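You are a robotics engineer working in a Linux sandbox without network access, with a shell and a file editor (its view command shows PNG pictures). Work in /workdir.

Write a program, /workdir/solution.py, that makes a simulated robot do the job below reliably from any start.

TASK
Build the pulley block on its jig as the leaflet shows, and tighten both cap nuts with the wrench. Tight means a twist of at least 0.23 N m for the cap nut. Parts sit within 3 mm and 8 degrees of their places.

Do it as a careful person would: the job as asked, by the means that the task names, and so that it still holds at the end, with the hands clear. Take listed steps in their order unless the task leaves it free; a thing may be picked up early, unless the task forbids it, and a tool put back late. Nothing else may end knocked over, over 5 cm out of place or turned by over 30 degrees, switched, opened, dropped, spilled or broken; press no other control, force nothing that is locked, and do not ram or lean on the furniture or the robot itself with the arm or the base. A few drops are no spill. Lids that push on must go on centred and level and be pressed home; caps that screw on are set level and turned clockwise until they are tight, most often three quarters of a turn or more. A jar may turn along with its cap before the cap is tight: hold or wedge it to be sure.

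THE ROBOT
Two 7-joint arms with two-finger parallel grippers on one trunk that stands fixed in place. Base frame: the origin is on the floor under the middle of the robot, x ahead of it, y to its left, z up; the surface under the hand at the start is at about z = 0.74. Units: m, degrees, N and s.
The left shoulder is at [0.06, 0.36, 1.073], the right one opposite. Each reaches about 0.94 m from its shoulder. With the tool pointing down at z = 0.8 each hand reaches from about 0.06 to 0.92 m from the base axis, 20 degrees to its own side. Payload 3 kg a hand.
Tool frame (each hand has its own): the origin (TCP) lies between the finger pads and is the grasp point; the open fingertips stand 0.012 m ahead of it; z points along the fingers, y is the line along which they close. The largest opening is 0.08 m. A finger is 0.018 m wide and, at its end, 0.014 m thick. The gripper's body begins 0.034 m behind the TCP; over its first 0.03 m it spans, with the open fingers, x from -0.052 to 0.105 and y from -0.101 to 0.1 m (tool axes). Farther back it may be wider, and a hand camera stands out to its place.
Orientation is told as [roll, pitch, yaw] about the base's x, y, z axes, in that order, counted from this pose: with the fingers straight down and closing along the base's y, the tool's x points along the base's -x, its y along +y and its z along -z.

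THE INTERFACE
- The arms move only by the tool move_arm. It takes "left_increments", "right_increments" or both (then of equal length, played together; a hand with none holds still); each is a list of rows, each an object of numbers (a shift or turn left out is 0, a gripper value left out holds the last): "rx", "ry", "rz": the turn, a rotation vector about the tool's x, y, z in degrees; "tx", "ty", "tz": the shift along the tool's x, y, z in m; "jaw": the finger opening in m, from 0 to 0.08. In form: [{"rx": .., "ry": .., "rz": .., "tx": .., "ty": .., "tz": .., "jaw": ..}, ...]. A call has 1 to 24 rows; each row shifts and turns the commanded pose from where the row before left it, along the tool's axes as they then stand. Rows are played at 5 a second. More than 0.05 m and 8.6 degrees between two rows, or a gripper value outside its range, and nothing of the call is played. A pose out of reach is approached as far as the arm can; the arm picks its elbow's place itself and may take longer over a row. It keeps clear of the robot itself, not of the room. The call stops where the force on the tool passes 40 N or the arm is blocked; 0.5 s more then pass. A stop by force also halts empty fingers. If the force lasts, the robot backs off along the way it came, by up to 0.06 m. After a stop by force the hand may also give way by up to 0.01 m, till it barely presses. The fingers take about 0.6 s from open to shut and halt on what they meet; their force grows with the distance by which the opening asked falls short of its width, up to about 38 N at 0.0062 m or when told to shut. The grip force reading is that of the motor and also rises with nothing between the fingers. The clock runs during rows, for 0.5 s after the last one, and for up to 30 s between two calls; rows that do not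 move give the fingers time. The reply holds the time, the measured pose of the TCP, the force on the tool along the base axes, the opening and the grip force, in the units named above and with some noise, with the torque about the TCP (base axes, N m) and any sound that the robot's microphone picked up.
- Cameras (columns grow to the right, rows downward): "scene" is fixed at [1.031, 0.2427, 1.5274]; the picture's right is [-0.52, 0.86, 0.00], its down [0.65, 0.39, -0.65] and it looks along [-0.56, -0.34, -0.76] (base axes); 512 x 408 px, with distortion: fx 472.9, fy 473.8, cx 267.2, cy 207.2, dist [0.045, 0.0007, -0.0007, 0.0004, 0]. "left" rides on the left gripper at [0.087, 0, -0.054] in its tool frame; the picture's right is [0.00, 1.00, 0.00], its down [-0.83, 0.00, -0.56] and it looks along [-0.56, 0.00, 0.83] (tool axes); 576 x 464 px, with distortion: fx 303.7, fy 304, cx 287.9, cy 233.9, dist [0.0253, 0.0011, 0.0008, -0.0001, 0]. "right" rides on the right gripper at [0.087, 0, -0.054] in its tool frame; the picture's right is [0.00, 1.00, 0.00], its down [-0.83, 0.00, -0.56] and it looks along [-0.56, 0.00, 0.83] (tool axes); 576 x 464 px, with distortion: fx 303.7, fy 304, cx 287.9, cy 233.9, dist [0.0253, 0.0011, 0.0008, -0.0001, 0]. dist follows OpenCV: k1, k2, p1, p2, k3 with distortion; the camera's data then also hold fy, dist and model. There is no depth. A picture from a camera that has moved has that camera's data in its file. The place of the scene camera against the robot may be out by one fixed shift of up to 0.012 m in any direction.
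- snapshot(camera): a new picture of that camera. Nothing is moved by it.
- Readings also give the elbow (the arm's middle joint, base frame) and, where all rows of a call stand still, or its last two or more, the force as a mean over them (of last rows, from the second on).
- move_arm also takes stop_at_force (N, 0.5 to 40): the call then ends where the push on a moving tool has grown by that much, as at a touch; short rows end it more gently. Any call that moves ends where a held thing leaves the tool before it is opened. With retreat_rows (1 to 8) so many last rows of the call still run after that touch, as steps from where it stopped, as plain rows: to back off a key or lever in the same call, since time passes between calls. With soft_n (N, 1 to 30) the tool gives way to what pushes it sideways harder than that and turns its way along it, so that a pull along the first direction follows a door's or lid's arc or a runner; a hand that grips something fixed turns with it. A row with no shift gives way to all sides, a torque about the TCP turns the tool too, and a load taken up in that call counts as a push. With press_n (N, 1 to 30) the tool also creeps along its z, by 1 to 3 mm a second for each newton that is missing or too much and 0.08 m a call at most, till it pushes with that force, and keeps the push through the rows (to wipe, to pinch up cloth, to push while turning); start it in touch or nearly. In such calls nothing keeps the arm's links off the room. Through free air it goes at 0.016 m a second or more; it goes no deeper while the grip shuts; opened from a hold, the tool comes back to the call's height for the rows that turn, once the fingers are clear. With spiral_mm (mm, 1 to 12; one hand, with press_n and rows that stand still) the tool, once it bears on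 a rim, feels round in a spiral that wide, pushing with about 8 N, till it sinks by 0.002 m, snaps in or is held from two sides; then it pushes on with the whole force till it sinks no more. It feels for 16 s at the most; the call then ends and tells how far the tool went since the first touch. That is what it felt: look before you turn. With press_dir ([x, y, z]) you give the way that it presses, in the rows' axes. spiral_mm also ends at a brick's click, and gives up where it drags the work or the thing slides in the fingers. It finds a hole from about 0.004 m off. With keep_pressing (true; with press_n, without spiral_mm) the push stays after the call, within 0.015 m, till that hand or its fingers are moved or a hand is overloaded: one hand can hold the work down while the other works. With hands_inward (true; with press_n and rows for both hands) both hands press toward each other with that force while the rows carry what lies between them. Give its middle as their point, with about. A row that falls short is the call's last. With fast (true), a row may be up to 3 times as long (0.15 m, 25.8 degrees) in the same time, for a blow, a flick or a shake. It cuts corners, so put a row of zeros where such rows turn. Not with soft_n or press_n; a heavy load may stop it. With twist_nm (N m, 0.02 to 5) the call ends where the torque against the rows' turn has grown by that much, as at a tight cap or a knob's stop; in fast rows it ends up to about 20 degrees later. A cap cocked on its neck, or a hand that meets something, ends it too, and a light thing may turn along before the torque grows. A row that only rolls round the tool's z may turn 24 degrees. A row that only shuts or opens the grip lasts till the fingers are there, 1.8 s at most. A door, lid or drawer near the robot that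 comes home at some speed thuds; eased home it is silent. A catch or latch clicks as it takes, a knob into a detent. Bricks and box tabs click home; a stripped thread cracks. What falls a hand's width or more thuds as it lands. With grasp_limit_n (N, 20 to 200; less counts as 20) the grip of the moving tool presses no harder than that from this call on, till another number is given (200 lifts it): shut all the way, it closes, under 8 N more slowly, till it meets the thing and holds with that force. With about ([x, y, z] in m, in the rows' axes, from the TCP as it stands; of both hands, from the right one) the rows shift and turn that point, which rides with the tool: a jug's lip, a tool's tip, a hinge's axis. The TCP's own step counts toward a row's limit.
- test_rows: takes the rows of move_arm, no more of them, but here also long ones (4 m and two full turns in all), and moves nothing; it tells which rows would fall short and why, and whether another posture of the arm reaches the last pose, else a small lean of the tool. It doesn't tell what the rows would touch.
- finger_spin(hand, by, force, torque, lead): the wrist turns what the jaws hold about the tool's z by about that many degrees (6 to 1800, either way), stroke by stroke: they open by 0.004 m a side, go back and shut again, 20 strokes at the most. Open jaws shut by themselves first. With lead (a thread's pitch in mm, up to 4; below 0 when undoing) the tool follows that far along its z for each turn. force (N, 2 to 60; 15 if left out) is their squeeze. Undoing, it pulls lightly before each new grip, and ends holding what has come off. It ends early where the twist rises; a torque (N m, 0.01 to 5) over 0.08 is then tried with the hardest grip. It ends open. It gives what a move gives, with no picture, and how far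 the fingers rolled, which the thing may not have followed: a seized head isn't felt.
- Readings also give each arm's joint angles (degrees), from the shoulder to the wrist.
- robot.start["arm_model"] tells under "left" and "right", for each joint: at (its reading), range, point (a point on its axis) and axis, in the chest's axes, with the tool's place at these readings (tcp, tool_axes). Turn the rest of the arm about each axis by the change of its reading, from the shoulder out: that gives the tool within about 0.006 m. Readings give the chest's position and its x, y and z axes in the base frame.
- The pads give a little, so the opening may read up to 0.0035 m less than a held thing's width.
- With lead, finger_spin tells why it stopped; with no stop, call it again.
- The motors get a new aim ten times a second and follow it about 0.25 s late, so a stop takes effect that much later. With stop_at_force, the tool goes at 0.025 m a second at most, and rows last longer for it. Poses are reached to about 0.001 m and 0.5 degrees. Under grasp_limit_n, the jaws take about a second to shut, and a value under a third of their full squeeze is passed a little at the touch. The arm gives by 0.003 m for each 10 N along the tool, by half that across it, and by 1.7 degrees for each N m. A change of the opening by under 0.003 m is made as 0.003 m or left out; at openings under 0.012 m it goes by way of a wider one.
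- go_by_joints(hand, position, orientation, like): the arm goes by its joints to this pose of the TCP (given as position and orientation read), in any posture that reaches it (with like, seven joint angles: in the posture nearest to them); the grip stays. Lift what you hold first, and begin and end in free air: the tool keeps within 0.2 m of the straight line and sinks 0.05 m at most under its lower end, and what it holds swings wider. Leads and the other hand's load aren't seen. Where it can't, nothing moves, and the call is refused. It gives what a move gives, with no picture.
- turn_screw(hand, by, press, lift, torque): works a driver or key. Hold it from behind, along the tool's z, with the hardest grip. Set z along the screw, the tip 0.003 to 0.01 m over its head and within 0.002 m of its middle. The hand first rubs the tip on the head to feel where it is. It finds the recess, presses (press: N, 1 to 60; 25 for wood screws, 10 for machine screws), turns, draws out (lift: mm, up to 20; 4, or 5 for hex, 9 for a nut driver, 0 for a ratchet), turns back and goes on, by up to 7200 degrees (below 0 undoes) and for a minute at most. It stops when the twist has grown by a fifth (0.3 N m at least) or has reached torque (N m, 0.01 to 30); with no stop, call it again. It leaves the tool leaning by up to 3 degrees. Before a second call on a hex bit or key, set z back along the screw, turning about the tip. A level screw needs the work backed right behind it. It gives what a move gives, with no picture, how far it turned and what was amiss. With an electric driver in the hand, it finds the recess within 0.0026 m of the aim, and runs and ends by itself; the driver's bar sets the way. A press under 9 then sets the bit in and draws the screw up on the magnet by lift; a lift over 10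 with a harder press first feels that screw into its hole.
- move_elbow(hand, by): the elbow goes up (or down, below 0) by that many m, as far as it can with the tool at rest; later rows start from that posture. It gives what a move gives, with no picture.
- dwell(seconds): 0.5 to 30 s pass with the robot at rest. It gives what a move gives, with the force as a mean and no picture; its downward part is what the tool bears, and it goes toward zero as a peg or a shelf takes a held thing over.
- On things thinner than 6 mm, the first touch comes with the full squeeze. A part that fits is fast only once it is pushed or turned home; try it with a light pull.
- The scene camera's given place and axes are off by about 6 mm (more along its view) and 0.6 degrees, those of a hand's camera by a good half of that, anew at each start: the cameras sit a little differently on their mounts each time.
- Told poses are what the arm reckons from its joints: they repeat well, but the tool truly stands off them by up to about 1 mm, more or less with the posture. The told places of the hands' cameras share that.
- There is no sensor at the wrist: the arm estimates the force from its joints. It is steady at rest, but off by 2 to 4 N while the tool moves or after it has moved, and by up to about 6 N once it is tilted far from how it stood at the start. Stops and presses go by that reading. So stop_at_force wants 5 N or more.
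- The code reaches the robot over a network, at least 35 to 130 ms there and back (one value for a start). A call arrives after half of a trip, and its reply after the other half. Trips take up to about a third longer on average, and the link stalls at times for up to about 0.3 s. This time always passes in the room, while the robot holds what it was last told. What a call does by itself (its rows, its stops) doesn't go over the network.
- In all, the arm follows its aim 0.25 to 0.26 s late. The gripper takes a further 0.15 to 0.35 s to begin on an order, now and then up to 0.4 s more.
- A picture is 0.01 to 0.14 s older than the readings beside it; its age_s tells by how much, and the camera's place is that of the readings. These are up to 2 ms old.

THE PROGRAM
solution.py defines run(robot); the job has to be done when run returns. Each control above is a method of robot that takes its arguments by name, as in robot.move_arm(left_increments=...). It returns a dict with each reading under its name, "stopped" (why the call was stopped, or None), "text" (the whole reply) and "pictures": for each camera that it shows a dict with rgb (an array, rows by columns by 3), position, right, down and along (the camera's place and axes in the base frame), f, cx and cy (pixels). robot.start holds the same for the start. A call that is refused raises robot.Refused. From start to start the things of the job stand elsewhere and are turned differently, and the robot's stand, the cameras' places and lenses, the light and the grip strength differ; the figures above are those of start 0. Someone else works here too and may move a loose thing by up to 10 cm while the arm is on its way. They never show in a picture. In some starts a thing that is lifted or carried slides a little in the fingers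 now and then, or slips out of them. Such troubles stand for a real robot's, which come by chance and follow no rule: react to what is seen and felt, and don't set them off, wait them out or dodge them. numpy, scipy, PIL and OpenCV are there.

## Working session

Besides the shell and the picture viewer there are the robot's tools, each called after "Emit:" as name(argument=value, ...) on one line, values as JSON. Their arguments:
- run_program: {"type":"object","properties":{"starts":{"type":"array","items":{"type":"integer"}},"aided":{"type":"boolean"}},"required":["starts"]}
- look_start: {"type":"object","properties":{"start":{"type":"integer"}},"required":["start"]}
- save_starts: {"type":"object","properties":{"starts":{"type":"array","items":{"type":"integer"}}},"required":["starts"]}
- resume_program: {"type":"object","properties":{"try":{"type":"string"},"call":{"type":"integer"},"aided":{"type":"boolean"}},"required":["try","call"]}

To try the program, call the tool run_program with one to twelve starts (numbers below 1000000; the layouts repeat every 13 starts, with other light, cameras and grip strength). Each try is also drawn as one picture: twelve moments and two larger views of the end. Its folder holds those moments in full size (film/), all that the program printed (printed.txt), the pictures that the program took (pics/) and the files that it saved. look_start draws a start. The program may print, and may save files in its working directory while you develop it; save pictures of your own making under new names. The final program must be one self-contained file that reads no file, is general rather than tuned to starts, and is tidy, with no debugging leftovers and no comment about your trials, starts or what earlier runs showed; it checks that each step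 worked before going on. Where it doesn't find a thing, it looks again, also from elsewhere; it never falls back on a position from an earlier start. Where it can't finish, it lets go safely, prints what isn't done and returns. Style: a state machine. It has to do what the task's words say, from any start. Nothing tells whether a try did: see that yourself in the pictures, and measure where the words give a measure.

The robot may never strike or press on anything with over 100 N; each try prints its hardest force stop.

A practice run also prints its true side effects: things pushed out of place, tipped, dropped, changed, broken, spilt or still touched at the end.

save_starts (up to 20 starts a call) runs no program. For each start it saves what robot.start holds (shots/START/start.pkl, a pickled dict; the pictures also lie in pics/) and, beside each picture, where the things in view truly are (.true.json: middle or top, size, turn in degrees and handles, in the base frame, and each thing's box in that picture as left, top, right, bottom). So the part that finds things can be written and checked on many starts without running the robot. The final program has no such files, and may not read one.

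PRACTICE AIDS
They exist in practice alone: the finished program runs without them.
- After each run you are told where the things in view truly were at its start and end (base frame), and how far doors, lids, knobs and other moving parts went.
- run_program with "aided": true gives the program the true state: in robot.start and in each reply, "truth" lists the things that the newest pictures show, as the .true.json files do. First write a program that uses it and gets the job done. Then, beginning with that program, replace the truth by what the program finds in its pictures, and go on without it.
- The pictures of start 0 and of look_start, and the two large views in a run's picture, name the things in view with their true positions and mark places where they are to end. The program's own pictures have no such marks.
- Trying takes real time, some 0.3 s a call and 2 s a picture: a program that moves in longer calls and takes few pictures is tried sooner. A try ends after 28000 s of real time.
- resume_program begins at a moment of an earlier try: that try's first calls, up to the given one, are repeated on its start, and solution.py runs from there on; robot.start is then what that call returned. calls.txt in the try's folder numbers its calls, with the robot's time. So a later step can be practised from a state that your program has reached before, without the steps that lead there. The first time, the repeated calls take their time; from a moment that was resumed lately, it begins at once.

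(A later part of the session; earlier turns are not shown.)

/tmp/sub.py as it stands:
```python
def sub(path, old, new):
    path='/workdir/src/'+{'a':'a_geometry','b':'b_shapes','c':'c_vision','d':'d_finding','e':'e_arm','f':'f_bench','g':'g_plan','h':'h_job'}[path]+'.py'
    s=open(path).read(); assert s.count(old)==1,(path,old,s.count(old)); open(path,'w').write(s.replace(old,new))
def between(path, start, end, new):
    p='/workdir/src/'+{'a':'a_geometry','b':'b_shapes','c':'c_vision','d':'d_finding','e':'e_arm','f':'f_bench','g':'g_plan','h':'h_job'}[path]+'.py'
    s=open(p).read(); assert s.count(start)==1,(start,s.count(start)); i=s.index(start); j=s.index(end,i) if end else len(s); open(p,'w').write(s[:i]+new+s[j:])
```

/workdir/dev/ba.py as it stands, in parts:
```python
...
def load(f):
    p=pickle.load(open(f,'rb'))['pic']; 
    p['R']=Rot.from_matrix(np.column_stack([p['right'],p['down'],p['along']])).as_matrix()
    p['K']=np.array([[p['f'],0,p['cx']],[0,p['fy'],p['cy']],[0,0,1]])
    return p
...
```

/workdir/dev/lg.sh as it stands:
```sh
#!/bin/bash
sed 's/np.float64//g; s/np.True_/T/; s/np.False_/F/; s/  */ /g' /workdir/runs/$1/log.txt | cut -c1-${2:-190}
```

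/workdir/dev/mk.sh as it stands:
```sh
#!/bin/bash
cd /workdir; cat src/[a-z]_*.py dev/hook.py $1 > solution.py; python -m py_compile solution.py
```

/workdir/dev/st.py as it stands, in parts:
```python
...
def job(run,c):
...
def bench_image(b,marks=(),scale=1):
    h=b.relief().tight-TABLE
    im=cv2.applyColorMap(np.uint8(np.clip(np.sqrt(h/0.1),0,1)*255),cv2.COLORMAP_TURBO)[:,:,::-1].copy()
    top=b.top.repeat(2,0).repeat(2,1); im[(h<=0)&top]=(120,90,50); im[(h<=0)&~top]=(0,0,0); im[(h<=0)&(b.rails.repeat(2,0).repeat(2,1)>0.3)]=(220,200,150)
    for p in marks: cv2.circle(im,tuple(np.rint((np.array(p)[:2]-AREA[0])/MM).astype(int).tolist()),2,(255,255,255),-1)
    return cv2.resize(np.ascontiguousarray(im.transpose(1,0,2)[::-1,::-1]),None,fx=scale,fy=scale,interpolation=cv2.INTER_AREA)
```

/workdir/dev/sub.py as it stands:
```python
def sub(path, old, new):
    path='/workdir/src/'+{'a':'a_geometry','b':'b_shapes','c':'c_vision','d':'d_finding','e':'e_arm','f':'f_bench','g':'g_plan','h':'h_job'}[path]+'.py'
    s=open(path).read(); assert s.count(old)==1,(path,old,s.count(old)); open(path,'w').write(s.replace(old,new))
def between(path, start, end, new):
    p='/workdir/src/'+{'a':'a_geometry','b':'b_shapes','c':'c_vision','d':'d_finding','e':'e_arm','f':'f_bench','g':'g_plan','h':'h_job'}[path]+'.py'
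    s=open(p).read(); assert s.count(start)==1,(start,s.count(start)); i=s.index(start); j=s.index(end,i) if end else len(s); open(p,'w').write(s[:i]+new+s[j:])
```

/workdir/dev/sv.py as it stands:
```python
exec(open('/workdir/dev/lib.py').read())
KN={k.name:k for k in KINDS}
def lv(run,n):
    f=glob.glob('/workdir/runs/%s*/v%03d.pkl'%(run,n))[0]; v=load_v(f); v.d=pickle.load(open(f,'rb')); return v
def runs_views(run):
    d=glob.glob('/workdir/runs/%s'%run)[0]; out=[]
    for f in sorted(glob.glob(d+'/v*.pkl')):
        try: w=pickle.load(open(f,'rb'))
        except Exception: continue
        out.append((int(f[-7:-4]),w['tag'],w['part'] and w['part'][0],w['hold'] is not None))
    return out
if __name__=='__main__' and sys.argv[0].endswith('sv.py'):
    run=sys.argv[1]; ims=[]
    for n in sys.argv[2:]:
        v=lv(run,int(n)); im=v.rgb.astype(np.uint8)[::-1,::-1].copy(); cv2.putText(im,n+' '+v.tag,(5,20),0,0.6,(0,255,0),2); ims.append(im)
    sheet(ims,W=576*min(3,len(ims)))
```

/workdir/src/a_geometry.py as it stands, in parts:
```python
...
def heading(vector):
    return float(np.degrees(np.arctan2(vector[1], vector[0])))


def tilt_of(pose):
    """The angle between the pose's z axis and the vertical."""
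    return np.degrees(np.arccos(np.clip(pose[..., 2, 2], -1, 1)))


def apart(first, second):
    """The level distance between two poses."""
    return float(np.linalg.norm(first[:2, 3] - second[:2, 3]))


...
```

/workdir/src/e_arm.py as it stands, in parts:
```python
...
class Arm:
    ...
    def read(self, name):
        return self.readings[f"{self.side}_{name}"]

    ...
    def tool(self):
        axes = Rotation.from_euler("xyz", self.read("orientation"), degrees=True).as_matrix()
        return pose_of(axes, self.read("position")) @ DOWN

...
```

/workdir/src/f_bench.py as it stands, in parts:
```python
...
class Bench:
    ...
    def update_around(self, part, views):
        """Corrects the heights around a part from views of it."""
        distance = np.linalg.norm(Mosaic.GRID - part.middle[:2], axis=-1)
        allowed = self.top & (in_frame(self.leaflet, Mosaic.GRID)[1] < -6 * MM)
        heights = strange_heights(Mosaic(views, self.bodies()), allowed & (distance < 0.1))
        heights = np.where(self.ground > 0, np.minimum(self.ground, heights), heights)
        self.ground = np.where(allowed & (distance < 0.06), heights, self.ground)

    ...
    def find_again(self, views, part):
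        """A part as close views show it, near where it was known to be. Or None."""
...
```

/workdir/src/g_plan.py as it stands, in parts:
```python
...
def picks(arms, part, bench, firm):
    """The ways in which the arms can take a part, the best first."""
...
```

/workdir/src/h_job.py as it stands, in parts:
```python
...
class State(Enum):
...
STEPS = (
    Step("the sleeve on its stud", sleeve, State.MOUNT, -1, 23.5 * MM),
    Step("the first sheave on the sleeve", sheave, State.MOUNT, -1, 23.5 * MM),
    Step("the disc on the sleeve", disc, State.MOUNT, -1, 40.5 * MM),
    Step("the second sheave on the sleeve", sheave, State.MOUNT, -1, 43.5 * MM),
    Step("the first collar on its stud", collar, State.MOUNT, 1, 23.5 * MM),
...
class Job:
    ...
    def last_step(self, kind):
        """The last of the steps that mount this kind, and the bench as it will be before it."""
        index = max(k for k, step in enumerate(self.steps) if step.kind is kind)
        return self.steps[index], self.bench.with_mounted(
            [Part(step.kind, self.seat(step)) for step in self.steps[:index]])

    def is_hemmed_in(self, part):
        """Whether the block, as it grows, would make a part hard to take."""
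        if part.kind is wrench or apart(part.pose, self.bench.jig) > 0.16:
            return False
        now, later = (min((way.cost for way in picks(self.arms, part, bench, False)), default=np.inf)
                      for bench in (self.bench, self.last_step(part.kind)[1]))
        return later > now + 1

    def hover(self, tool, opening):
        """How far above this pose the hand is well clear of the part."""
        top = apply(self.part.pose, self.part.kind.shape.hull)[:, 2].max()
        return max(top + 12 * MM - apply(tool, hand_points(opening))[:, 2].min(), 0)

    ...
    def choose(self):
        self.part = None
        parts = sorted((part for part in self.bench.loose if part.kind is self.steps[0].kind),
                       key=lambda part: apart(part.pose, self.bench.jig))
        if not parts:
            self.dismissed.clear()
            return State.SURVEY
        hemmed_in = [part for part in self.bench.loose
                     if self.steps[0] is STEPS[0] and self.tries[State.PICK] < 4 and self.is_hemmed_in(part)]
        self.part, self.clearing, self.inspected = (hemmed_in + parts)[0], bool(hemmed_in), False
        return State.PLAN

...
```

```bash
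cd /workdir && ls runs | tail -8; ls runs/030*/c*.pkl; bash dev/lg.sh '030*' 200 | grep -n -A40 "SPIN" | sed -n 1,70p
```

```text
025_start21
025_start23
025_start4
029_start14
029_start16
029_start21
029_start23
030_start16
runs/030_start16/c0000.pkl
runs/030_start16/c0023.pkl
runs/030_start16/c0043.pkl
runs/030_start16/c0070.pkl
runs/030_start16/c0098.pkl
runs/030_start16/c0166.pkl
runs/030_start16/c0199.pkl
runs/030_start16/c0273.pkl
64:SPIN cap nut call 149 t1375 v49
65- feel short 0.62 (626.5 19.1 89.2 y105.1 t179.9) [ 0.2 -0.1 1.1]
66- ! 156 finger_spin ['hand'] fingers rolled: 1070.0 | strokes: 7
67- ! 157 finger_spin ['hand'] fingers rolled: 900.0 | strokes: 6
68- ! 158 finger_spin ['hand'] fingers rolled: 142.0 | strokes: 3 | stopped: the twist at the wrist rose to the torque asked for
69- ! 159 finger_spin ['hand'] fingers rolled: 2.0 | strokes: 2 | stopped: the twist at the wrist rose to the torque asked for
70- ! 160 finger_spin ['hand'] fingers rolled: 2.0 | strokes: 2 | stopped: the twist at the wrist rose to the torque asked for
71- stud v50 [ 0.29 -0.03 0.32 -0.07 -0.03 0.83] sh 0.67 true[0, 0, -1] y91.0 t0
72-INSPECT cap nut call 166 t1587 v51
73- seen v53 [('(848.6 -13.8 8.5 y179.4 t89.9)', 'true[-1, 0, -1] y90.0 t90')]
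74- cpu 25.78 MB 679
75- plan ('left', '(840.2 -3.0 16.4 y-0.6 t150.0)', (6.9), False) 
76-PICK cap nut call 173 t1605 v54
77- refine v54 [-0.23 0.1 0.05] [-0.04 0.07 -0.03] sh 0.61 true[0, 0, -1] y90.0 t90
78- ! 180 move_arm ['stop_at_force'] the left forearm leant on something, up to 22 N
79- feel short 6.11 (842.0 -2.0 22.0 y-0.6 t149.6) [-1.7 -3.4 1.6]
80- EXC Hindered('the hand met something on its way down to the cap nut') 
81-RECOVER cap nut call 180 t1640 v55
82- ! 181 move_arm [] the left forearm leant on something, up to 21 N
83- ! 182 move_arm [] the left forearm leant on something, up to 21 N
84-SURVEY call 182 t1644 v55
85- loose [('ench', 335, -40), (' nut', 864, -24)]
86- cpu 30.68 MB 679
87-INSPECT cap nut call 199 t1675 v63
88- seen v65 [('(848.6 -13.7 8.5 y179.8 t90.0)', 'true[-1, 0, -1] y90.0 t90')]
89- plan ('left', '(840.2 -3.0 16.4 y179.8 t150.0)', (6.9), False) 
90-PICK cap nut call 205 t1718 v66
91- refine v66 [-0.19 0.06 0.15] [ 0.05 -0.21 -0.04] sh 0.77 true[-1, 0, -1] y90.0 t90
92- feel short 0.81 (839.2 -2.9 16.7 y180.0 t149.8) [-1.7 -1.1 3.6]
93- hand v67 [ 0.12 -0.08 0.17] mid [-0.02 0.43 -0.33] sh 0.66 w 20.3 true[0, 0, 0] y87.0 t90
94-STAGE cap nut call 216 t1756 v68
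95- hand v68 [ 1.74 2.97 -1.64] mid [ 1.1 -0.05 2.85] sh 0.74 w 20.0 true[0, -1, 0] y-31.0 t93
96- ! 223 move_arm ['stop_at_force'] stopped in row 9 (left hand): touch
97- feel short 1.89 (594.7 188.8 19.5 y118.7 t146.9) [-0.8 0.7 3.6]
98-INSPECT cap nut call 225 t1779 v69
99- seen v71 [('(591.1 174.0 8.5 y117.7 t89.9)', 'true[-1, 0, -1] y28.0 t90')]
100- plan ('left', '(603.1 180.3 16.3 y-152.3 t135.0)', (5.5), T) 
101-PICK cap nut call 231 t1794 v72
102- refine v72 [-0.37 0.02 -0. ] [-0.02 -0.12 0.01] sh 0.48 true[0, 0, -1] y28.0 t90
103- feel short -0.15 (603.0 179.8 15.7 y-152.4 t134.6) [1.5 0.1 1.2]
104- hand v73 [ 0.06 -0.03 0.15] mid [0.01 0.13 0.09] sh 0.6 w 18.6 true[0, 0, 0] y116.0 t90
--
112:SPIN cap nut call 257 t1852 v78
113- feel short 1.25 (554.4 19.8 89.4 y105.1 t179.8) [-1.1 -2. 2.4]
114- ! 264 finger_spin ['hand'] fingers rolled: 1080.0 | strokes: 7
115- ! 265 finger_spin ['hand'] fingers rolled: 900.0 | strokes: 6
116- ! 266 finger_spin ['hand'] fingers rolled: 136.0 | strokes: 3 | stopped: the twist at the wrist rose to the torque asked for
117- ! 267 finger_spin ['hand'] fingers rolled: 1.0 | strokes: 2 | stopped: the twist at the wrist rose to the torque asked for
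118- ! 268 finger_spin ['hand'] fingers rolled: 1.0 | strokes: 2 | stopped: the twist at the wrist rose to the torque asked for
119- stud v79 [ 0.17 -0.18 0.38 0.12 -0.04 15.16] sh 0.7 true[0, 0, -1] y105.0 t0
120-INSPECT wrench call 273 t2063 v80
121- seen v82 [('(428.3 -40.3 15.4 y179.5 t1.9)', 'true[0, 0, 0] y-180.0 t2')]
122- plan ('left', '(355.7 -39.6 21.2 y-0.5 t172.5)', (4.3), T) 
123-PICK wrench call 280 t2080 v83
124- refine v83 [0.42 0.08 0.09] [-0.74 -0.37 0.03] sh 0.62 true[0, 0, -1] y-180.0 t2
125- feel short -0.14 (356.0 -39.4 20.6 y-0.5 t172.9) [-0.4 -1.9 2.3]
126- hand v84 [-0.17 -0.39 0.13] mid [ 0.39 0.08 -0.45] sh 0.75 w 16.8 true[0, 0, 0] y180.0 t2
127-FIT wrench call 290 t2112 v85
128- hand v85 [ 0.02 -0.01 -0.18] mid [-0.01 0.29 0.02] sh 0.7 w 16.8 true[1, 0, -1] y-164.0 t0
129- through v85 [ 0.39 0.07 0.09 0. 0. -0.09] (554.0 19.6 64.6 y-164.9 t0.0) true[0, 0, 0] y105.0 t0
130- pivot v86 [-0.24 0.22 -0.04] mid [ 0.01 -0.01 0.09] sh 0.68 w 16.8 true[1, 0, -1] y-164.0 t0
131- ring 9.53 (553.8 19.7 82.0 y-164.9 t0.3) [ 1.1 -0.6 0.3] [ 0.08 0.09 -0.12] true[0, 0, 2] y105.0 t0
132- pivot v87 [0.2 0.22 0.01] mid [-0.06 -0.07 0.1 ] sh 0.66 w 16.8 true[0, 0, 0] y-164.0 t0
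133- ring 0.83 (554.5 19.9 73.3 y-164.8 t0.4) [-1.3 -1.2 0.1] [ 0.14 -0.06 -0.08] true[0, 0, 2] y106.0 t0
134-TIGHTEN wrench call 300 t2135 v88
135- pivot v88 [-0.01 0.01 -0.53] mid [-0.05 0.19 0. ] sh 0.65 w 16.8 true[0, 0, -1] y170.0 t0
136- ring 0.29 (554.0 19.9 72.8 y169.3 t0.3) [-4.7 -7.8 1.5] [ 0.33 -0.19 0.18] true[0, 0, 2] y82.0 t0
137-LIFT_OFF wrench call 311 t2149 v89
138- pivot v89 [-0.1 0.07 0.59] mid [-0.07 -0.28 0.02] sh 0.7 w 16.8 true[0, 0, 0] y172.0 t0
139- ring 6.26 (554.4 19.9 78.8 y171.6 t0.2) [-1.1 -0.8 0.4] [ 0.1 0.07 -0.14] true[0, 0, 2] y82.0 t0
```

View /workdir/shots/3/pics/000_scene.png

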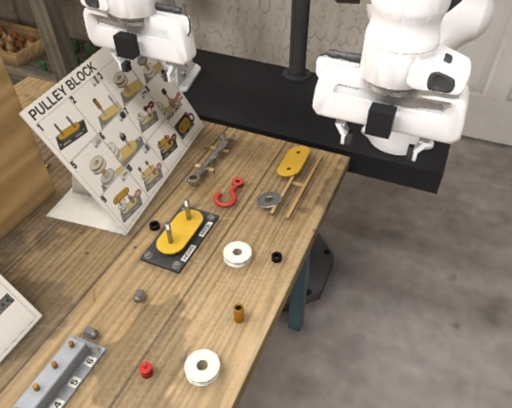

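```bash
cd /workdir && cat > /tmp/t1.py <<'EOF'
exec(open('/workdir/dev/st.py').read())
j=job('030_start16',199)
b=j.bench
p=[p for p in b.loose if p.kind is nut][0]
vs=[lv('030_start16',n) for n in (63,64,65)]
vs=[v[0] if isinstance(v,tuple) else v for v in vs]
f=b.find_again(vs,p); p.pose=f.pose; b.update_around(p,vs)
print(p.middle)
for name,bench in (('now',b),):
    ws=picks(j.arms,p,bench,False)
    print(len(ws))
    for w in ws[:8]: print(w.arm.side, np.round(w.tool[:3,3],3), round(heading(w.tool[:,0])), round(180-tilt_of(w.tool)), round(w.cost,1))
m=b.mounted; b.mounted=[]
ws=picks(j.arms,p,b,False)
print('empty jig',len(ws))
for w in ws[:8]: print(w.arm.side, np.round(w.tool[:3,3],3), round(heading(w.tool[:,0])), round(180-tilt_of(w.tool)), round(w.cost,1))
b.mounted=m
Image.fromarray(bench_image(b,[p.middle])).save('/tmp/b.png')
d=pickle.load(open('/workdir/dev/bench3.pkl','rb')); print([(n,np.round(q[:3,3],3)) for n,q in d['parts'] if 'nut' in n])
EOF
python /tmp/t1.py
```

```text
[ 0.8487 -0.003   0.7485]
2
left [ 0.841 -0.002  0.759] 2 23 7.5
left [ 0.841 -0.002  0.759] -178 23 7.6
empty jig 12
left [ 0.84  -0.003  0.756] 0 30 6.9
left [ 0.84  -0.003  0.756] 180 30 6.9
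left [ 0.84  -0.003  0.756] 0 38 7.1
left [ 0.84  -0.003  0.758] 3 31 7.5
left [ 0.84  -0.003  0.758] -177 31 7.5
left [ 0.841 -0.002  0.759] 2 23 7.5
left [ 0.841 -0.002  0.759] -178 23 7.6
left [ 0.84  -0.003  0.758] -4 31 7.6Traceback (most recent call last):
  File "/tmp/t1.py", line 18, in <module>
    Image.fromarray(bench_image(b,[p.middle])).save('/tmp/b.png')
    ^^^^^
NameError: name 'Image' is not defined. Did you mean: 'ndimage'?
```

```bash
cd /workdir && cat > /tmp/e1.py <<'EOF'
exec(open('/workdir/dev/sub.py').read())
between('h','''    def is_hemmed_in(self, part):''','''    def hover(''','''    def is_hemmed_in(self, part):
        """Whether the block, as it grows, would make a part hard to take."""
        if part.kind is wrench:
            return False
        later = picks(self.arms, part, self.last_step(part.kind)[1], False)
        if len(later) < 6:
            return True
        return (apart(part.pose, self.bench.jig) < 0.16
                and later[0].cost > picks(self.arms, part, self.bench, False)[0].cost + 1)

''')
sub('h','''        hemmed_in = [part for part in self.bench.loose
                     if self.steps[0] is STEPS[0] and self.tries[State.PICK] < 4 and self.is_hemmed_in(part)]
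''','''        at_outset = self.steps[0] is STEPS[0] and self.tries[State.CHOOSE] < 8
        hemmed_in = [part for part in self.bench.loose if at_outset and self.is_hemmed_in(part)]
''')
EOF
python /tmp/e1.py && bash dev/mk.sh && cat > /tmp/t1.py <<'EOF'
exec(open('/workdir/dev/st.py').read())
d=pickle.load(open('/workdir/dev/bench3.pkl','rb')); print([(n,np.round(q[:3,3],3), tilt_of(q)) for n,q in d['parts'] if 'nut' in n])
EOF
python /tmp/t1.py; (timeout 560 python dev/dry.py 3 0 1 2  4 5  > /tmp/d1.txt 2>&1 &  timeout 560 python dev/dry.py 6 7 8 9 10 11 12 > /tmp/d2.txt 2>&1; wait); cat /tmp/d1.txt /tmp/d2.txt
```

```text
[('cap nut', array([0.742, 0.023, 0.749]), np.float64(89.91211087999733)), ('cap nut', array([0.868, 0.017, 0.74 ]), np.float64(0.020208797008503435))]
3 llar l0 c1.0 LAY(540,119,y-30,t0) SURVEY! eeve l0 c0.0 | eave l0 c1.4 | disc l15 c2.3 | eave l0 c0.5 | llar l0 c1.8 | hook l0 c1.5 | llar l0 c0.7 | late r0 c4.5 |  nut r0 c2.0 LAY(317,70,y14,t90)  nut l45 c6.2 | SURVEY! SURVEY! SURVEY! SURVEY! SURVEY! SURVEY! SURVEY! SURVEY! SURVEY! SURVEY! SURVEY! SURVEY! SURVEY! SURVEY! LEFT 4 46s
0 eeve l0 c0.4 | eave r0 c2.1 | disc r0 c0.9 | eave r0 c0.3 | llar r0 c3.1 | hook r0 c1.4 | llar r0 c0.6 | late r0 c0.5 |  nut r45 c6.5 |  nut r45 c6.0 | ench l8 c1.8x112 LAY(501,-86,y150,t0) ench r0 c3.2x72 fit c0.0 y156 s48 fit c0.0 y26 s48 back t21 +1 OK 16s
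1 eeve r30 c4.3 | eave r0 c2.4 | disc r15 c2.0 | eave r0 c0.2 | llar r22 c4.7 | hook r0 c1.6 | llar r0 c1.5 | late r0 c0.6 |  nut r30 c5.7 |  nut l45 c6.9 | ench r0 c3.5x72 fit c0.0 y-179 s48 fit c0.0 y37 s48 back t1 +0 OK 14s
2 eeve l23 c2.5 | eave l0 c1.5 | disc l0 c0.1 | eave r30 c4.0 | llar l0 c3.1 | hook r0 c2.3 | llar l0 c1.1 | late r0 c1.2 |  nut r30 c6.3 |  nut r45 c5.6 | ench r0 c1.3x72 fit c0.0 y-164 s48 fit c0.0 y12 s48 back t0 +0 OK 23s
4 eeve r0 c0.7 | eave r0 c1.9 | disc r0 c0.2 | eave r0 c0.2 | llar r0 c1.7 | hook r0 c1.4 | llar r0 c0.3 | late r0 c0.5 |  nut l22 c5.8 LAY(625,9,y-30,t90)  nut l45 c5.5 |  nut l0 c2.8 LAY(617,-10,y165,t90)  nut l30 c5.6 | ench r11 c3.0x112 LAY(759,-266,y-90,t0) ench r0 c2.6x72 fit c0.9 y168 s42 fit c0.0 y-173 s48 back t14 +0 OK 36s
5 llar l0 c1.5 LAY(459,-39,y180,t0) eeve l0 c0.0 | eave r0 c2.1 | disc r0 c0.6 | eave l0 c0.7 | llar r8 c4.0 | hook r0 c2.2 | llar r0 c0.4 | late r0 c3.4 |  nut r45 c6.0 |  nut r30 c5.8 | ench r0 c2.9x72 fit c0.0 y145 s48 fit c0.0 y29 s48 back t0 +0 OK 27s
6 eeve l0 c0.0 | eave l0 c1.5 | disc l15 c3.0 | eave l0 c0.3 | llar l0 c3.1 | hook r0 c1.9 | llar r0 c0.9 | late r0 c0.4 |  nut l10 c4.6 LAY(562,210,y-14,t90)  nut l45 c5.5 |  nut l0 c2.6 LAY(569,177,y105,t90)  nut l45 c5.6 | ench l15 c2.7x92 LAY(773,180,y180,t0) ench l0 c1.6x72 fit c0.0 y-154 s48 fit c0.0 y15 s48 back t14 +0 OK 34s
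7 llar l8 c3.2 LAY(720,40,y29,t0) eeve r30 c4.1 | eave r0 c1.4 | disc r8 c1.3 | eave l0 c1.0 | llar l0 c1.8 | hook l0 c1.1 | llar l0 c0.0 | late r0 c1.1 |  nut r45 c7.1 |  nut r0 c0.3 | ench r11 c2.7x112 LAY(273,-81,y59,t0) ench r0 c2.5x72 fit c0.0 y-174 s48 fit c0.0 y40 s48 back t15 +0 OK 39s
8  nut l16 c4.4 LAY(605,-9,y-150,t90) eeve r0 c0.7 | eave r0 c1.5 | disc r0 c0.5 | eave r22 c2.7 | llar r0 c2.4 | hook r0 c1.4 | llar r8 c1.5 | late r0 c0.5 |  nut r45 c5.5 |  nut l0 c2.8 LAY(645,69,y-30,t90)  nut l30 c5.5 | ench l18 c3.9x72 LAY(710,64,y-165,t0) ench r0 c2.8x72 fit c0.0 y-165 s48 fit c0.0 y39 s48 back t22 +1 OK 42s
9 eeve r0 c0.7 | eave r0 c1.7 | disc r8 c1.8 | eave r8 c1.1 | llar l0 c2.9 | hook l0 c1.3 | llar l8 c2.2 | late l0 c0.6 |  nut l38 c5.7 |  nut l45 c5.7 | ench r0 c3.4x72 fit c0.0 y164 s48 fit c0.0 y12 s48 back t1 +0 OK 24s
10 eeve l0 c0.1 | eave l0 c1.6 | disc l8 c2.2 | eave l0 c0.1 | llar l0 c3.1 | hook l0 c1.0 | llar l8 c2.3 | late l0 c1.3 |  nut l38 c5.4 LAY(477,29,y165,t90)  nut l30 c6.2 |  nut l8 c1.8 LAY(462,50,y-14,t90)  nut l30 c5.5 | ench l0 c6.8x72 fit c0.0 y-153 s48 LAY(550,36,y165,t0) ench l15 c9.3x60 fit c0.9 y33 s48 back t6 +0 OK 63s
11 eeve r0 c0.7 | eave r0 c1.6 | disc r0 c0.6 | eave r0 c0.0 | llar r0 c2.2 | hook r0 c1.5 | llar r8 c2.0 | late r0 c0.4 |  nut r45 c5.7 |  nut r45 c5.8 | ench r8 c4.1x72 fit c0.4 y-167 s48 fit c0.4 y156 s48 back t5 +0 OK 20s
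12 eeve l0 c0.0 | eave l0 c1.6 | disc r0 c1.8 | eave l0 c0.8 | llar l0 c2.2 | hook l0 c1.9 | llar l22 c5.0 | late l30 c6.4 |  nut l0 c0.6 |  nut l45 c5.8 | ench l6 c2.6x92 LAY(680,207,y-149,t0) ench l0 c1.4x72 fit c0.0 y-157 s48 fit c0.0 y17 s48 back t11 +2 OK 18s
```

Emit:
run_program(starts=[39,28,30,31], aided=true)

```text
start 39: the program ran to its end; ended at 1727 s after 562 calls; force stops 0; side effects: none; picture: runs/031_start39/film.png
truly, at the start (base frame, m): long axle sleeve middle [0.744, -0.045, 0.758], turned -119.0 degrees; nylon sheave middle [0.797, -0.117, 0.748], turned 146.0 degrees; short collar middle [0.448, -0.115, 0.746], turned 88.0 degrees; nylon sheave middle [0.747, 0.024, 0.748], turned -42.0 degrees; short collar middle [0.54, -0.184, 0.746], turned -81.0 degrees; divider disc middle [0.451, 0.032, 0.751], turned -180.0 degrees; cheek plate middle [0.34, 0.035, 0.752], turned 180.0 degrees; lifting hook middle [0.577, 0.025, 0.747], turned 79.0 degrees; cap nut middle [0.505, 0.093, 0.748], turned -44.0 degrees; cap nut middle [0.832, -0.033, 0.748], turned 145.0 degrees; leaflet middle [0.606, -0.341, 0.873], turned 175.0 degrees; wrench middle [0.385, -0.19, 0.755], turned -180.0 degrees
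truly, at the end (base frame, m): nylon sheave middle [0.677, -0.13, 0.772], turned -34.0 degrees; nylon sheave middle [0.677, -0.13, 0.792], turned -57.0 degrees; short collar middle [0.604, -0.13, 0.77], turned -171.0 degrees; divider disc middle [0.676, -0.13, 0.782], turned -30.0 degrees; cheek plate middle [0.64, -0.13, 0.803], turned 0.0 degrees; lifting hook middle [0.566, -0.128, 0.782], turned -179.0 degrees; cap nut middle [0.604, -0.13, 0.815], turned 69.0 degrees; cap nut middle [0.676, -0.13, 0.815], turned -111.0 degrees
a cap nut over the hook: stopped in row 5 (right hand): the held thing left the tool; the commanded pose is now the measured one
tightening the nut over the hook: stopped in row 4 (left hand): the held thing left the tool; the commanded pose is now the measured one
The pulley block is built and both nuts are tight.

start 28: the program ran to its end; ended at 2057 s after 668 calls; force stops 0; side effects: none; picture: runs/031_start28/film.png
truly, at the start (base frame, m): long axle sleeve middle [0.884, 0.157, 0.758], turned -106.0 degrees; nylon sheave middle [0.854, -0.052, 0.748], turned 88.0 degrees; short collar middle [0.802, 0.072, 0.746], turned 101.0 degrees; nylon sheave middle [0.697, 0.101, 0.748], turned -105.0 degrees; short collar middle [0.662, 0.18, 0.746], turned -130.0 degrees; divider disc middle [0.477, 0.042, 0.741], turned -172.0 degrees; cheek plate middle [0.34, 0.135, 0.752], turned 180.0 degrees; lifting hook middle [0.293, 0.019, 0.747], turned -105.0 degrees; cap nut middle [0.369, -0.024, 0.748], turned -24.0 degrees; cap nut middle [0.541, 0.17, 0.748], turned -88.0 degrees; leaflet middle [0.507, -0.271, 0.873], turned -174.0 degrees; wrench middle [0.385, -0.09, 0.755], turned -180.0 degrees
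truly, at the end (base frame, m): nylon sheave middle [0.676, -0.03, 0.792], turned 87.0 degrees; short collar middle [0.604, -0.03, 0.77], turned -80.0 degrees; nylon sheave middle [0.676, -0.03, 0.772], turned 75.0 degrees; divider disc middle [0.676, -0.03, 0.782], turned 144.0 degrees; cheek plate middle [0.641, -0.03, 0.803], turned 0.0 degrees; lifting hook middle [0.566, -0.027, 0.782], turned 180.0 degrees; cap nut middle [0.604, -0.03, 0.815], turned 79.0 degrees; cap nut middle [0.676, -0.03, 0.815], turned -168.0 degrees
the second sheave on the sleeve: the hand met something on its way down to the sheave
the second sheave on the sleeve: stopped in row 11 (right hand): the arm was blocked (forearm on something outside); the commanded pose is now the measured one
the second sheave on the sleeve: stopped in row 12 (right hand): the arm was blocked (forearm on something outside); the commanded pose is now the measured one
a cap nut over the sheaves: stopped in row 16 (right hand): the held thing left the tool; the commanded pose is now the measured one
The pulley block is built and both nuts are tight.

start 30: the program ran to its end; ended at 1884 s after 613 calls; force stops 0; side effects: none; picture: runs/031_start30/film.png
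truly, at the start (base frame, m): long axle sleeve middle [0.804, -0.213, 0.758], turned 37.0 degrees; nylon sheave middle [0.693, -0.075, 0.748], turned -41.0 degrees; short collar middle [0.641, -0.191, 0.746], turned -6.0 degrees; nylon sheave middle [0.579, -0.208, 0.748], turned 175.0 degrees; short collar middle [0.626, -0.115, 0.746], turned 174.0 degrees; divider disc middle [0.699, -0.297, 0.741], turned -68.0 degrees; cheek plate middle [0.615, -0.41, 0.752], turned -90.0 degrees; lifting hook middle [0.759, -0.423, 0.747], turned 107.0 degrees; cap nut middle [0.745, 0.162, 0.748], turned -106.0 degrees; cap nut middle [0.64, 0.147, 0.748], turned 94.0 degrees; blue dripper middle [0.6, 0.22, 0.754], turned -90.0 degrees; red dripper middle [0.68, 0.17, 0.754], turned -90.0 degrees; yellow dripper middle [0.6, 0.34, 0.754], turned -90.0 degrees; blanking cap middle [0.68, 0.29, 0.75], turned -90.0 degrees; red dripper middle [0.68, 0.4, 0.754], turned -90.0 degrees
truly, at the end (base frame, m): nylon sheave middle [0.78, -0.074, 0.772], turned 49.0 degrees; nylon sheave middle [0.78, -0.074, 0.792], turned 85.0 degrees; short collar middle [0.78, -0.146, 0.77], turned 83.0 degrees; cheek plate middle [0.781, -0.11, 0.803], turned -90.0 degrees; lifting hook middle [0.777, -0.184, 0.782], turned -90.0 degrees; cap nut middle [0.78, -0.146, 0.815], turned 162.0 degrees; cap nut middle [0.78, -0.074, 0.815], turned -157.0 degrees
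tightening the nut over the hook: the hand does not come to rest at its goal
The pulley block is built and both nuts are tight.

start 31: the program ran to its end; ended at 1540 s after 509 calls; force stops 0; side effects: none; picture: runs/031_start31/film.png
truly, at the start (base frame, m): long axle sleeve middle [0.416, -0.078, 0.758], turned 81.0 degrees; nylon sheave middle [0.768, -0.139, 0.748], turned -72.0 degrees; short collar middle [0.835, -0.1, 0.746], turned 176.0 degrees; nylon sheave middle [0.75, 0.05, 0.748], turned -40.0 degrees; short collar middle [0.542, -0.169, 0.746], turned -31.0 degrees; divider disc middle [0.554, -0.023, 0.741], turned -162.0 degrees; cheek plate middle [0.331, 0.073, 0.748], turned -179.0 degrees; lifting hook middle [0.328, -0.08, 0.747], turned -93.0 degrees; cap nut middle [0.67, -0.009, 0.748], turned 112.0 degrees; cap nut middle [0.618, 0.027, 0.748], turned 14.0 degrees; leaflet middle [0.501, -0.372, 0.873], turned -175.0 degrees; ignition lead boot middle [0.565, -0.563, 0.747], turned 180.0 degrees; ignition lead boot middle [0.625, -0.563, 0.747], turned 180.0 degrees; wrench middle [0.385, -0.19, 0.755], turned -180.0 degrees
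truly, at the end (base frame, m): long axle sleeve middle [0.676, -0.13, 0.782], turned -102.0 degrees; nylon sheave middle [0.676, -0.13, 0.772], turned 108.0 degrees; short collar middle [0.604, -0.13, 0.77], turned 159.0 degrees; nylon sheave middle [0.676, -0.13, 0.792], turned -130.0 degrees; divider disc middle [0.676, -0.13, 0.782], turned 63.0 degrees; cheek plate middle [0.64, -0.13, 0.803], turned 0.0 degrees; lifting hook middle [0.565, -0.127, 0.782], turned 180.0 degrees; cap nut middle [0.676, -0.13, 0.815], turned -117.0 degrees; cap nut middle [0.604, -0.13, 0.815], turned 81.0 degrees; leaflet middle [0.501, -0.372, 0.873], turned -175.0 degrees
The pulley block is built and both nuts are tight.
```

```bash
cd /workdir; grep -c leant runs/031*/log.txt; grep -h "leant\|blocked" runs/031*/log.txt | cut -c1-200; bash dev/lg.sh 031_start28 200 | sed -n 1,110p
```

```text
runs/031_start28/log.txt:10
runs/031_start30/log.txt:0
runs/031_start31/log.txt:0
runs/031_start39/log.txt:0
      ! 156 move_arm ['stop_at_force'] the right forearm leant on something, up to 45 N | stopped in row 7 (right hand): the arm was blocked (forearm on something outside)
      ! 182 move_arm [] the right forearm leant on something, up to 45 N | stopped in row 11 (right hand): the arm was blocked (forearm on something outside)
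   EXC Hindered('stopped in row 11 (right hand): the arm was blocked (forearm on something outside); the commanded pose is now the measured one') 
      ! 183 move_arm [] the right forearm leant on something, up to 14 N
      ! 184 move_arm [] the right forearm leant on something, up to 14 N
      ! 203 move_arm [] the right forearm leant on something, up to 42 N | stopped in row 12 (right hand): the arm was blocked (forearm on something outside)
   EXC Hindered('stopped in row 12 (right hand): the arm was blocked (forearm on something outside); the commanded pose is now the measured one') 
      ! 224 move_arm [] the right forearm leant on something, up to 26 N
      ! 226 move_arm [] the right forearm leant on something, up to 36 N
      ! 235 move_arm ['stop_at_force'] the right forearm leant on something, up to 6 N
      ! 236 move_arm [] the right forearm leant on something, up to 6 N
      ! 237 move_arm ['stop_at_force'] the right forearm leant on something, up to 5 N
PREPARE call 0 t0 v0
 cal [-3.61 2.73 7.27 0.04 0.14 -0.1 ] (640.0 -30.2 0.0 y-180.0 t0.0) 0.83
 cal [-1.73 1.55 3.06 -0.04 -0.02 0.03] (640.3 -30.3 0.0 y180.0 t0.0) 0.78
SURVEY call 26 t65 v9
 loose [('late', 340, 135), ('ench', 384, -91), ('hook', 294, 21), ('eave', 855, -52), ('eave', 697, 101), ('disc', 478, 42), ('eeve', 885, 158), ('llar', 662, 180), ('llar', 803, 72), (' nut', 541, 1
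 cpu 43.41 MB 726
INSPECT sleeve call 42 t98 v17
 seen v19 [('(883.9 157.0 0.3 y-0.0 t0.1)', 'true[0, 0, 0] y-106.0 t0')]
 plan ('left', '(882.1 157.4 29.9 y165.0 t157.5)', (2.5), T) 
PICK sleeve call 51 t152 v20
 refine v20 [ 0.09 -0.08 0.02] [ 0. 0.01 -0. ] sh 0.77 true[0, 0, -1] y-106.0 t0
 feel short -0.11 (882.3 158.1 29.3 y165.1 t157.2) [-0.8 0.4 0.5]
 hand v21 [ 0.11 0.19 -0.2 ] mid [ 0.02 -0.01 -0.16] sh 0.73 w 17.5 true[1, 0, 0] y-106.0 t1
MOUNT sleeve call 62 t174 v22
 hand v22 [ 0.28 0.14 -0.47] mid [0.01 0.08 0.06] sh 0.7 w 17.4 true[0, 0, 0] y119.0 t0
 feel short -0.62 (677.8 -29.1 53.7 y29.6 t156.9) [ 1.2 -1.6 0.6]
 hand v23 [ 0.02 -0.08 -0.04] mid [-0.03 -0.01 -0.01] sh 0.62 w 17.4 true[0, 0, 0] y119.0 t0
CHECK sleeve call 75 t200 v24
 stud v25 [-0.42 0.27 0.83 -0.38 -0.24 -0. ] sh 0.68 true[-1, 0, -1] y119.0 t0
INSPECT sheave call 80 t212 v26
 seen v28 [('(696.5 100.9 0.2 y-0.0 t0.1)', 'true[0, 0, 0] y-105.0 t0')]
 plan ('left', '(696.5 100.9 16.2 y-15.0 t180.0)', (1.5), T) 
PICK sheave call 87 t232 v29
 refine v29 [ 0.06 -0.09 -0.18] [ 0.06 -0.06 -0. ] sh 0.9 true[0, 0, 0] y-105.0 t0
 feel short 0.36 (696.6 101.9 16.1 y-14.7 t179.8) [ 1.4 -1. 0.3]
 hand v30 [-0.04 -0.06 -0. ] mid [-0.41 0.09 0.31] sh 0.79 w 54.8 true[1, 0, 0] y-105.0 t0
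MOUNT sheave call 97 t252 v31
 hand v31 [ 0.01 -0.05 0.06] mid [-0.04 -0.01 0.01] sh 0.69 w 54.8 true[0, 0, 0] y75.0 t0
 feel short 0.19 (675.8 -30.3 47.8 y164.9 t179.6) [ 0.8 0.6 -0.4]
 hand v32 [ 0.05 -0.02 0.1 ] mid [-0.07 -0. 0.05] sh 0.59 w 54.8 true[0, 0, 0] y75.0 t0
CHECK sheave call 108 t276 v33
 stud v34 [-0.5 -0.41 0.57 -0.17 0.44 0. ] sh 0.74 true[1, 0, 0] y75.0 t0
INSPECT disc call 112 t284 v35
 seen v37 [('(477.2 41.8 0.6 y-0.0 t1.2)', 'true[0, 0, -1] y-172.0 t0')]
 plan ('left', '(477.1 41.8 12.6 y-150.0 t180.0)', (0.3), T) 
PICK disc call 119 t301 v38
 refine v38 [ 0.21 0.32 -0.53] [-0.74 0.81 -0. ] sh 0.95 true[0, 0, -1] y-172.0 t0
 feel short 0.33 (477.0 41.8 12.4 y-150.0 t179.9) [ 1.9 -0.8 0.9]
 hand v39 [0.28 1.16 0.05] mid [-0.42 0.08 0.71] sh 0.9 w 55.2 true[0, -1, 1] y-172.0 t0
MOUNT disc call 127 t318 v40
 hand v40 [-0.06 0.01 -0. ] mid [-0.07 -0.02 0.06] sh 0.77 w 55.2 true[0, 0, 1] y144.0 t0
 feel short 0.43 (675.2 -29.9 55.7 y165.2 t179.8) [ 0.8 -0.7 0.2]
 hand v41 [-0.03 -0.33 -0.08] mid [-0.03 -0. 0.03] sh 0.77 w 55.2 true[0, 0, 0] y144.0 t0
CHECK disc call 136 t337 v42
 stud v43 [ 0.11 0.13 -0.09 0.04 0.67 -0. ] sh 0.74 true[0, 0, 0] y144.0 t0
INSPECT sheave call 140 t346 v44
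 seen v46 [('(854.2 -52.2 0.4 y-0.0 t0.1)', 'true[0, 0, -1] y88.0 t0')]
 plan ('right', '(851.8 -52.9 16.4 y15.0 t150.0)', (3.3), T) 
PICK sheave call 149 t370 v47
 refine v47 [-0.25 0.2 -0.28] [-0.03 -0.1 0. ] sh 0.95 true[0, 0, 0] y88.0 t0
 ! 156 move_arm ['stop_at_force'] the right forearm leant on something, up to 45 N | stopped in row 7 (right hand): the arm was blocked (forearm on something outside)
 feel short 31.31 (855.9 -55.6 47.2 y14.7 t149.2) [-0.5 0.5 0. ]
 EXC Hindered('the hand met something on its way down to the sheave') 
RECOVER sheave call 156 t383 v48
SURVEY call 158 t387 v48
 loose [('late', 340, 135), ('ench', 385, -90), ('hook', 294, 21), ('eave', 855, -52), ('llar', 802, 72), ('llar', 662, 180), (' nut', 541, 170), (' nut', 369, -24)]
 cpu 47.06 MB 726
INSPECT sheave call 177 t429 v56
 ! 182 move_arm [] the right forearm leant on something, up to 45 N | stopped in row 11 (right hand): the arm was blocked (forearm on something outside)
 EXC Hindered('stopped in row 11 (right hand): the arm was blocked (forearm on something outside); the commanded pose is now the measured one') 
RECOVER sheave call 182 t476 v57
 ! 183 move_arm [] the right forearm leant on something, up to 14 N
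 ! 184 move_arm [] the right forearm leant on something, up to 14 N
SURVEY call 184 t479 v57
 loose [('late', 340, 135), ('ench', 385, -89), ('hook', 294, 21), ('eave', 855, -52), ('llar', 662, 180), ('llar', 803, 72), (' nut', 541, 170), (' nut', 369, -23)]
 cpu 43.31 MB 726
INSPECT sheave call 200 t509 v65
 ! 203 move_arm [] the right forearm leant on something, up to 42 N | stopped in row 12 (right hand): the arm was blocked (forearm on something outside)
 EXC Hindered('stopped in row 12 (right hand): the arm was blocked (forearm on something outside); the commanded pose is now the measured one') 
RECOVER sheave call 203 t548 v66
SURVEY call 205 t551 v66
 loose [('late', 340, 135), ('ench', 384, -91), ('hook', 294, 20), ('eave', 854, -52), ('llar', 662, 181), ('llar', 803, 72), (' nut', 541, 170), (' nut', 369, -24)]
 cpu 41.2 MB 726
INSPECT sheave call 221 t581 v74
 ! 224 move_arm [] the right forearm leant on something, up to 26 N
 ! 226 move_arm [] the right forearm leant on something, up to 36 N
 seen v76 [('(854.4 -52.3 0.1 y0.0 t0.2)', 'true[0, 0, 0] y88.0 t0')]
 plan ('right', '(852.0 -52.9 16.4 y-165.0 t150.0)', (3.3), T) 
PICK sheave call 227 t625 v77
 refine v77 [0.58 0.04 0.16] [-0. -0.3 0. ] sh 0.83 true[-1, 0, 0] y88.0 t0
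 ! 235 move_arm ['stop_at_force'] the right forearm leant on something, up to 6 N
 feel short 0.31 (851.3 -53.4 16.2 y-164.6 t149.9) [0.1 0.6 1.7]
 ! 236 move_arm [] the right forearm leant on something, up to 6 N
 ! 237 move_arm ['stop_at_force'] the right forearm leant on something, up to 5 N
 hand v78 [ 0.12 1.8 -0.41] mid [-0.94 0.07 1.46] sh 0.78 w 53.7 true[-2, -1, 1] y88.0 t0
MOUNT sheave call 238 t645 v79
 hand v79 [-0.08 -0.02 -0. ] mid [-0.52 -0.18 0.35] sh 0.72 w 53.7 true[-2, 0, 1] y87.0 t1
 feel short 0.48 (672.2 -31.6 62.0 y-164.8 t148.0) [2.3 1.6 1.8]
 hand v80 [-0.02 -0.01 0.04] mid [ 0.07 0.07 -0.02] sh 0.74 w 53.7 true[-3, -1, 0] y88.0 t2
CHECK sheave call 248 t665 v81
 stud v82 [-0.51 0.11 0.13 -0.01 -0.31 -0. ] sh 0.74 true[0, 0, 0] y87.0 t0
INSPECT collar call 253 t675 v83
 seen v85 [('(801.9 71.7 -0.1 y0.0 t0.1)', 'true[0, 0, 0] y101.0 t0')]
 plan ('left', '(801.9 71.7 13.5 y-135.0 t180.0)', (2.6), T) 
PICK collar call 262 t702 v86
 refine v86 [-0.09 0.11 -0.39] [-0.01 -0.01 -0. ] sh 0.65 true[0, 0, 1] y101.0 t0
 feel short -0.3 (802.0 72.1 12.7 y-134.9 t179.8) [ 2.1 -0.7 -1. ]
 hand v87 [ 0.01 0.1 -0. ] mid [-0.02 0.04 -0.13] sh 0.53 w 21.0 true[0, 0, 0] y101.0 t0
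MOUNT collar call 271 t723 v88
 hand v88 [ 0.03 -0.02 0. ] mid [-0. -0. -0.01] sh 0.53 w 21.0 true[0, 1, 0] y-80.0 t0
 feel short -0.49 (603.1 -30.3 47.1 y45.3 t179.5) [ 1.1 -0.1 -0.9]
 hand v89 [ 0.16 -0.02 -0.02] mid [-0. 0. 0.07] sh 0.52 w 21.0 true[1, 0, 0] y-79.0 t0
CHECK collar call 283 t748 v90
 stud v91 [0.15 0.51 0.06 0.36 0.15 0. ] sh 0.77 true[0, 0, 1] y-80.0 t0
INSPECT hook call 287 t758 v92
 seen v94 [('(306.4 55.1 0.1 y-106.7 t0.2)', 'true[-1, -1, 1] y-105.0 t0'), ('(306.4 55.1 13.0 y-110.7 t179.8)', 'true[-2, -1, 1] y-105.0 t0')]
 plan ('right', '(306.4 55.0 13.5 y-106.7 t180.0)', (1.6), T) 
PICK hook call 297 t783 v95
 refine v95 [0.19 0.49 0.02] [-0.06 0.08 -0.07] sh 0.61 true[-1, -2, 1] y-105.0 t0
 feel short -0.2 (306.5 55.1 12.8 y-106.6 t179.5) [ 0. 1.2 -0.4]
```

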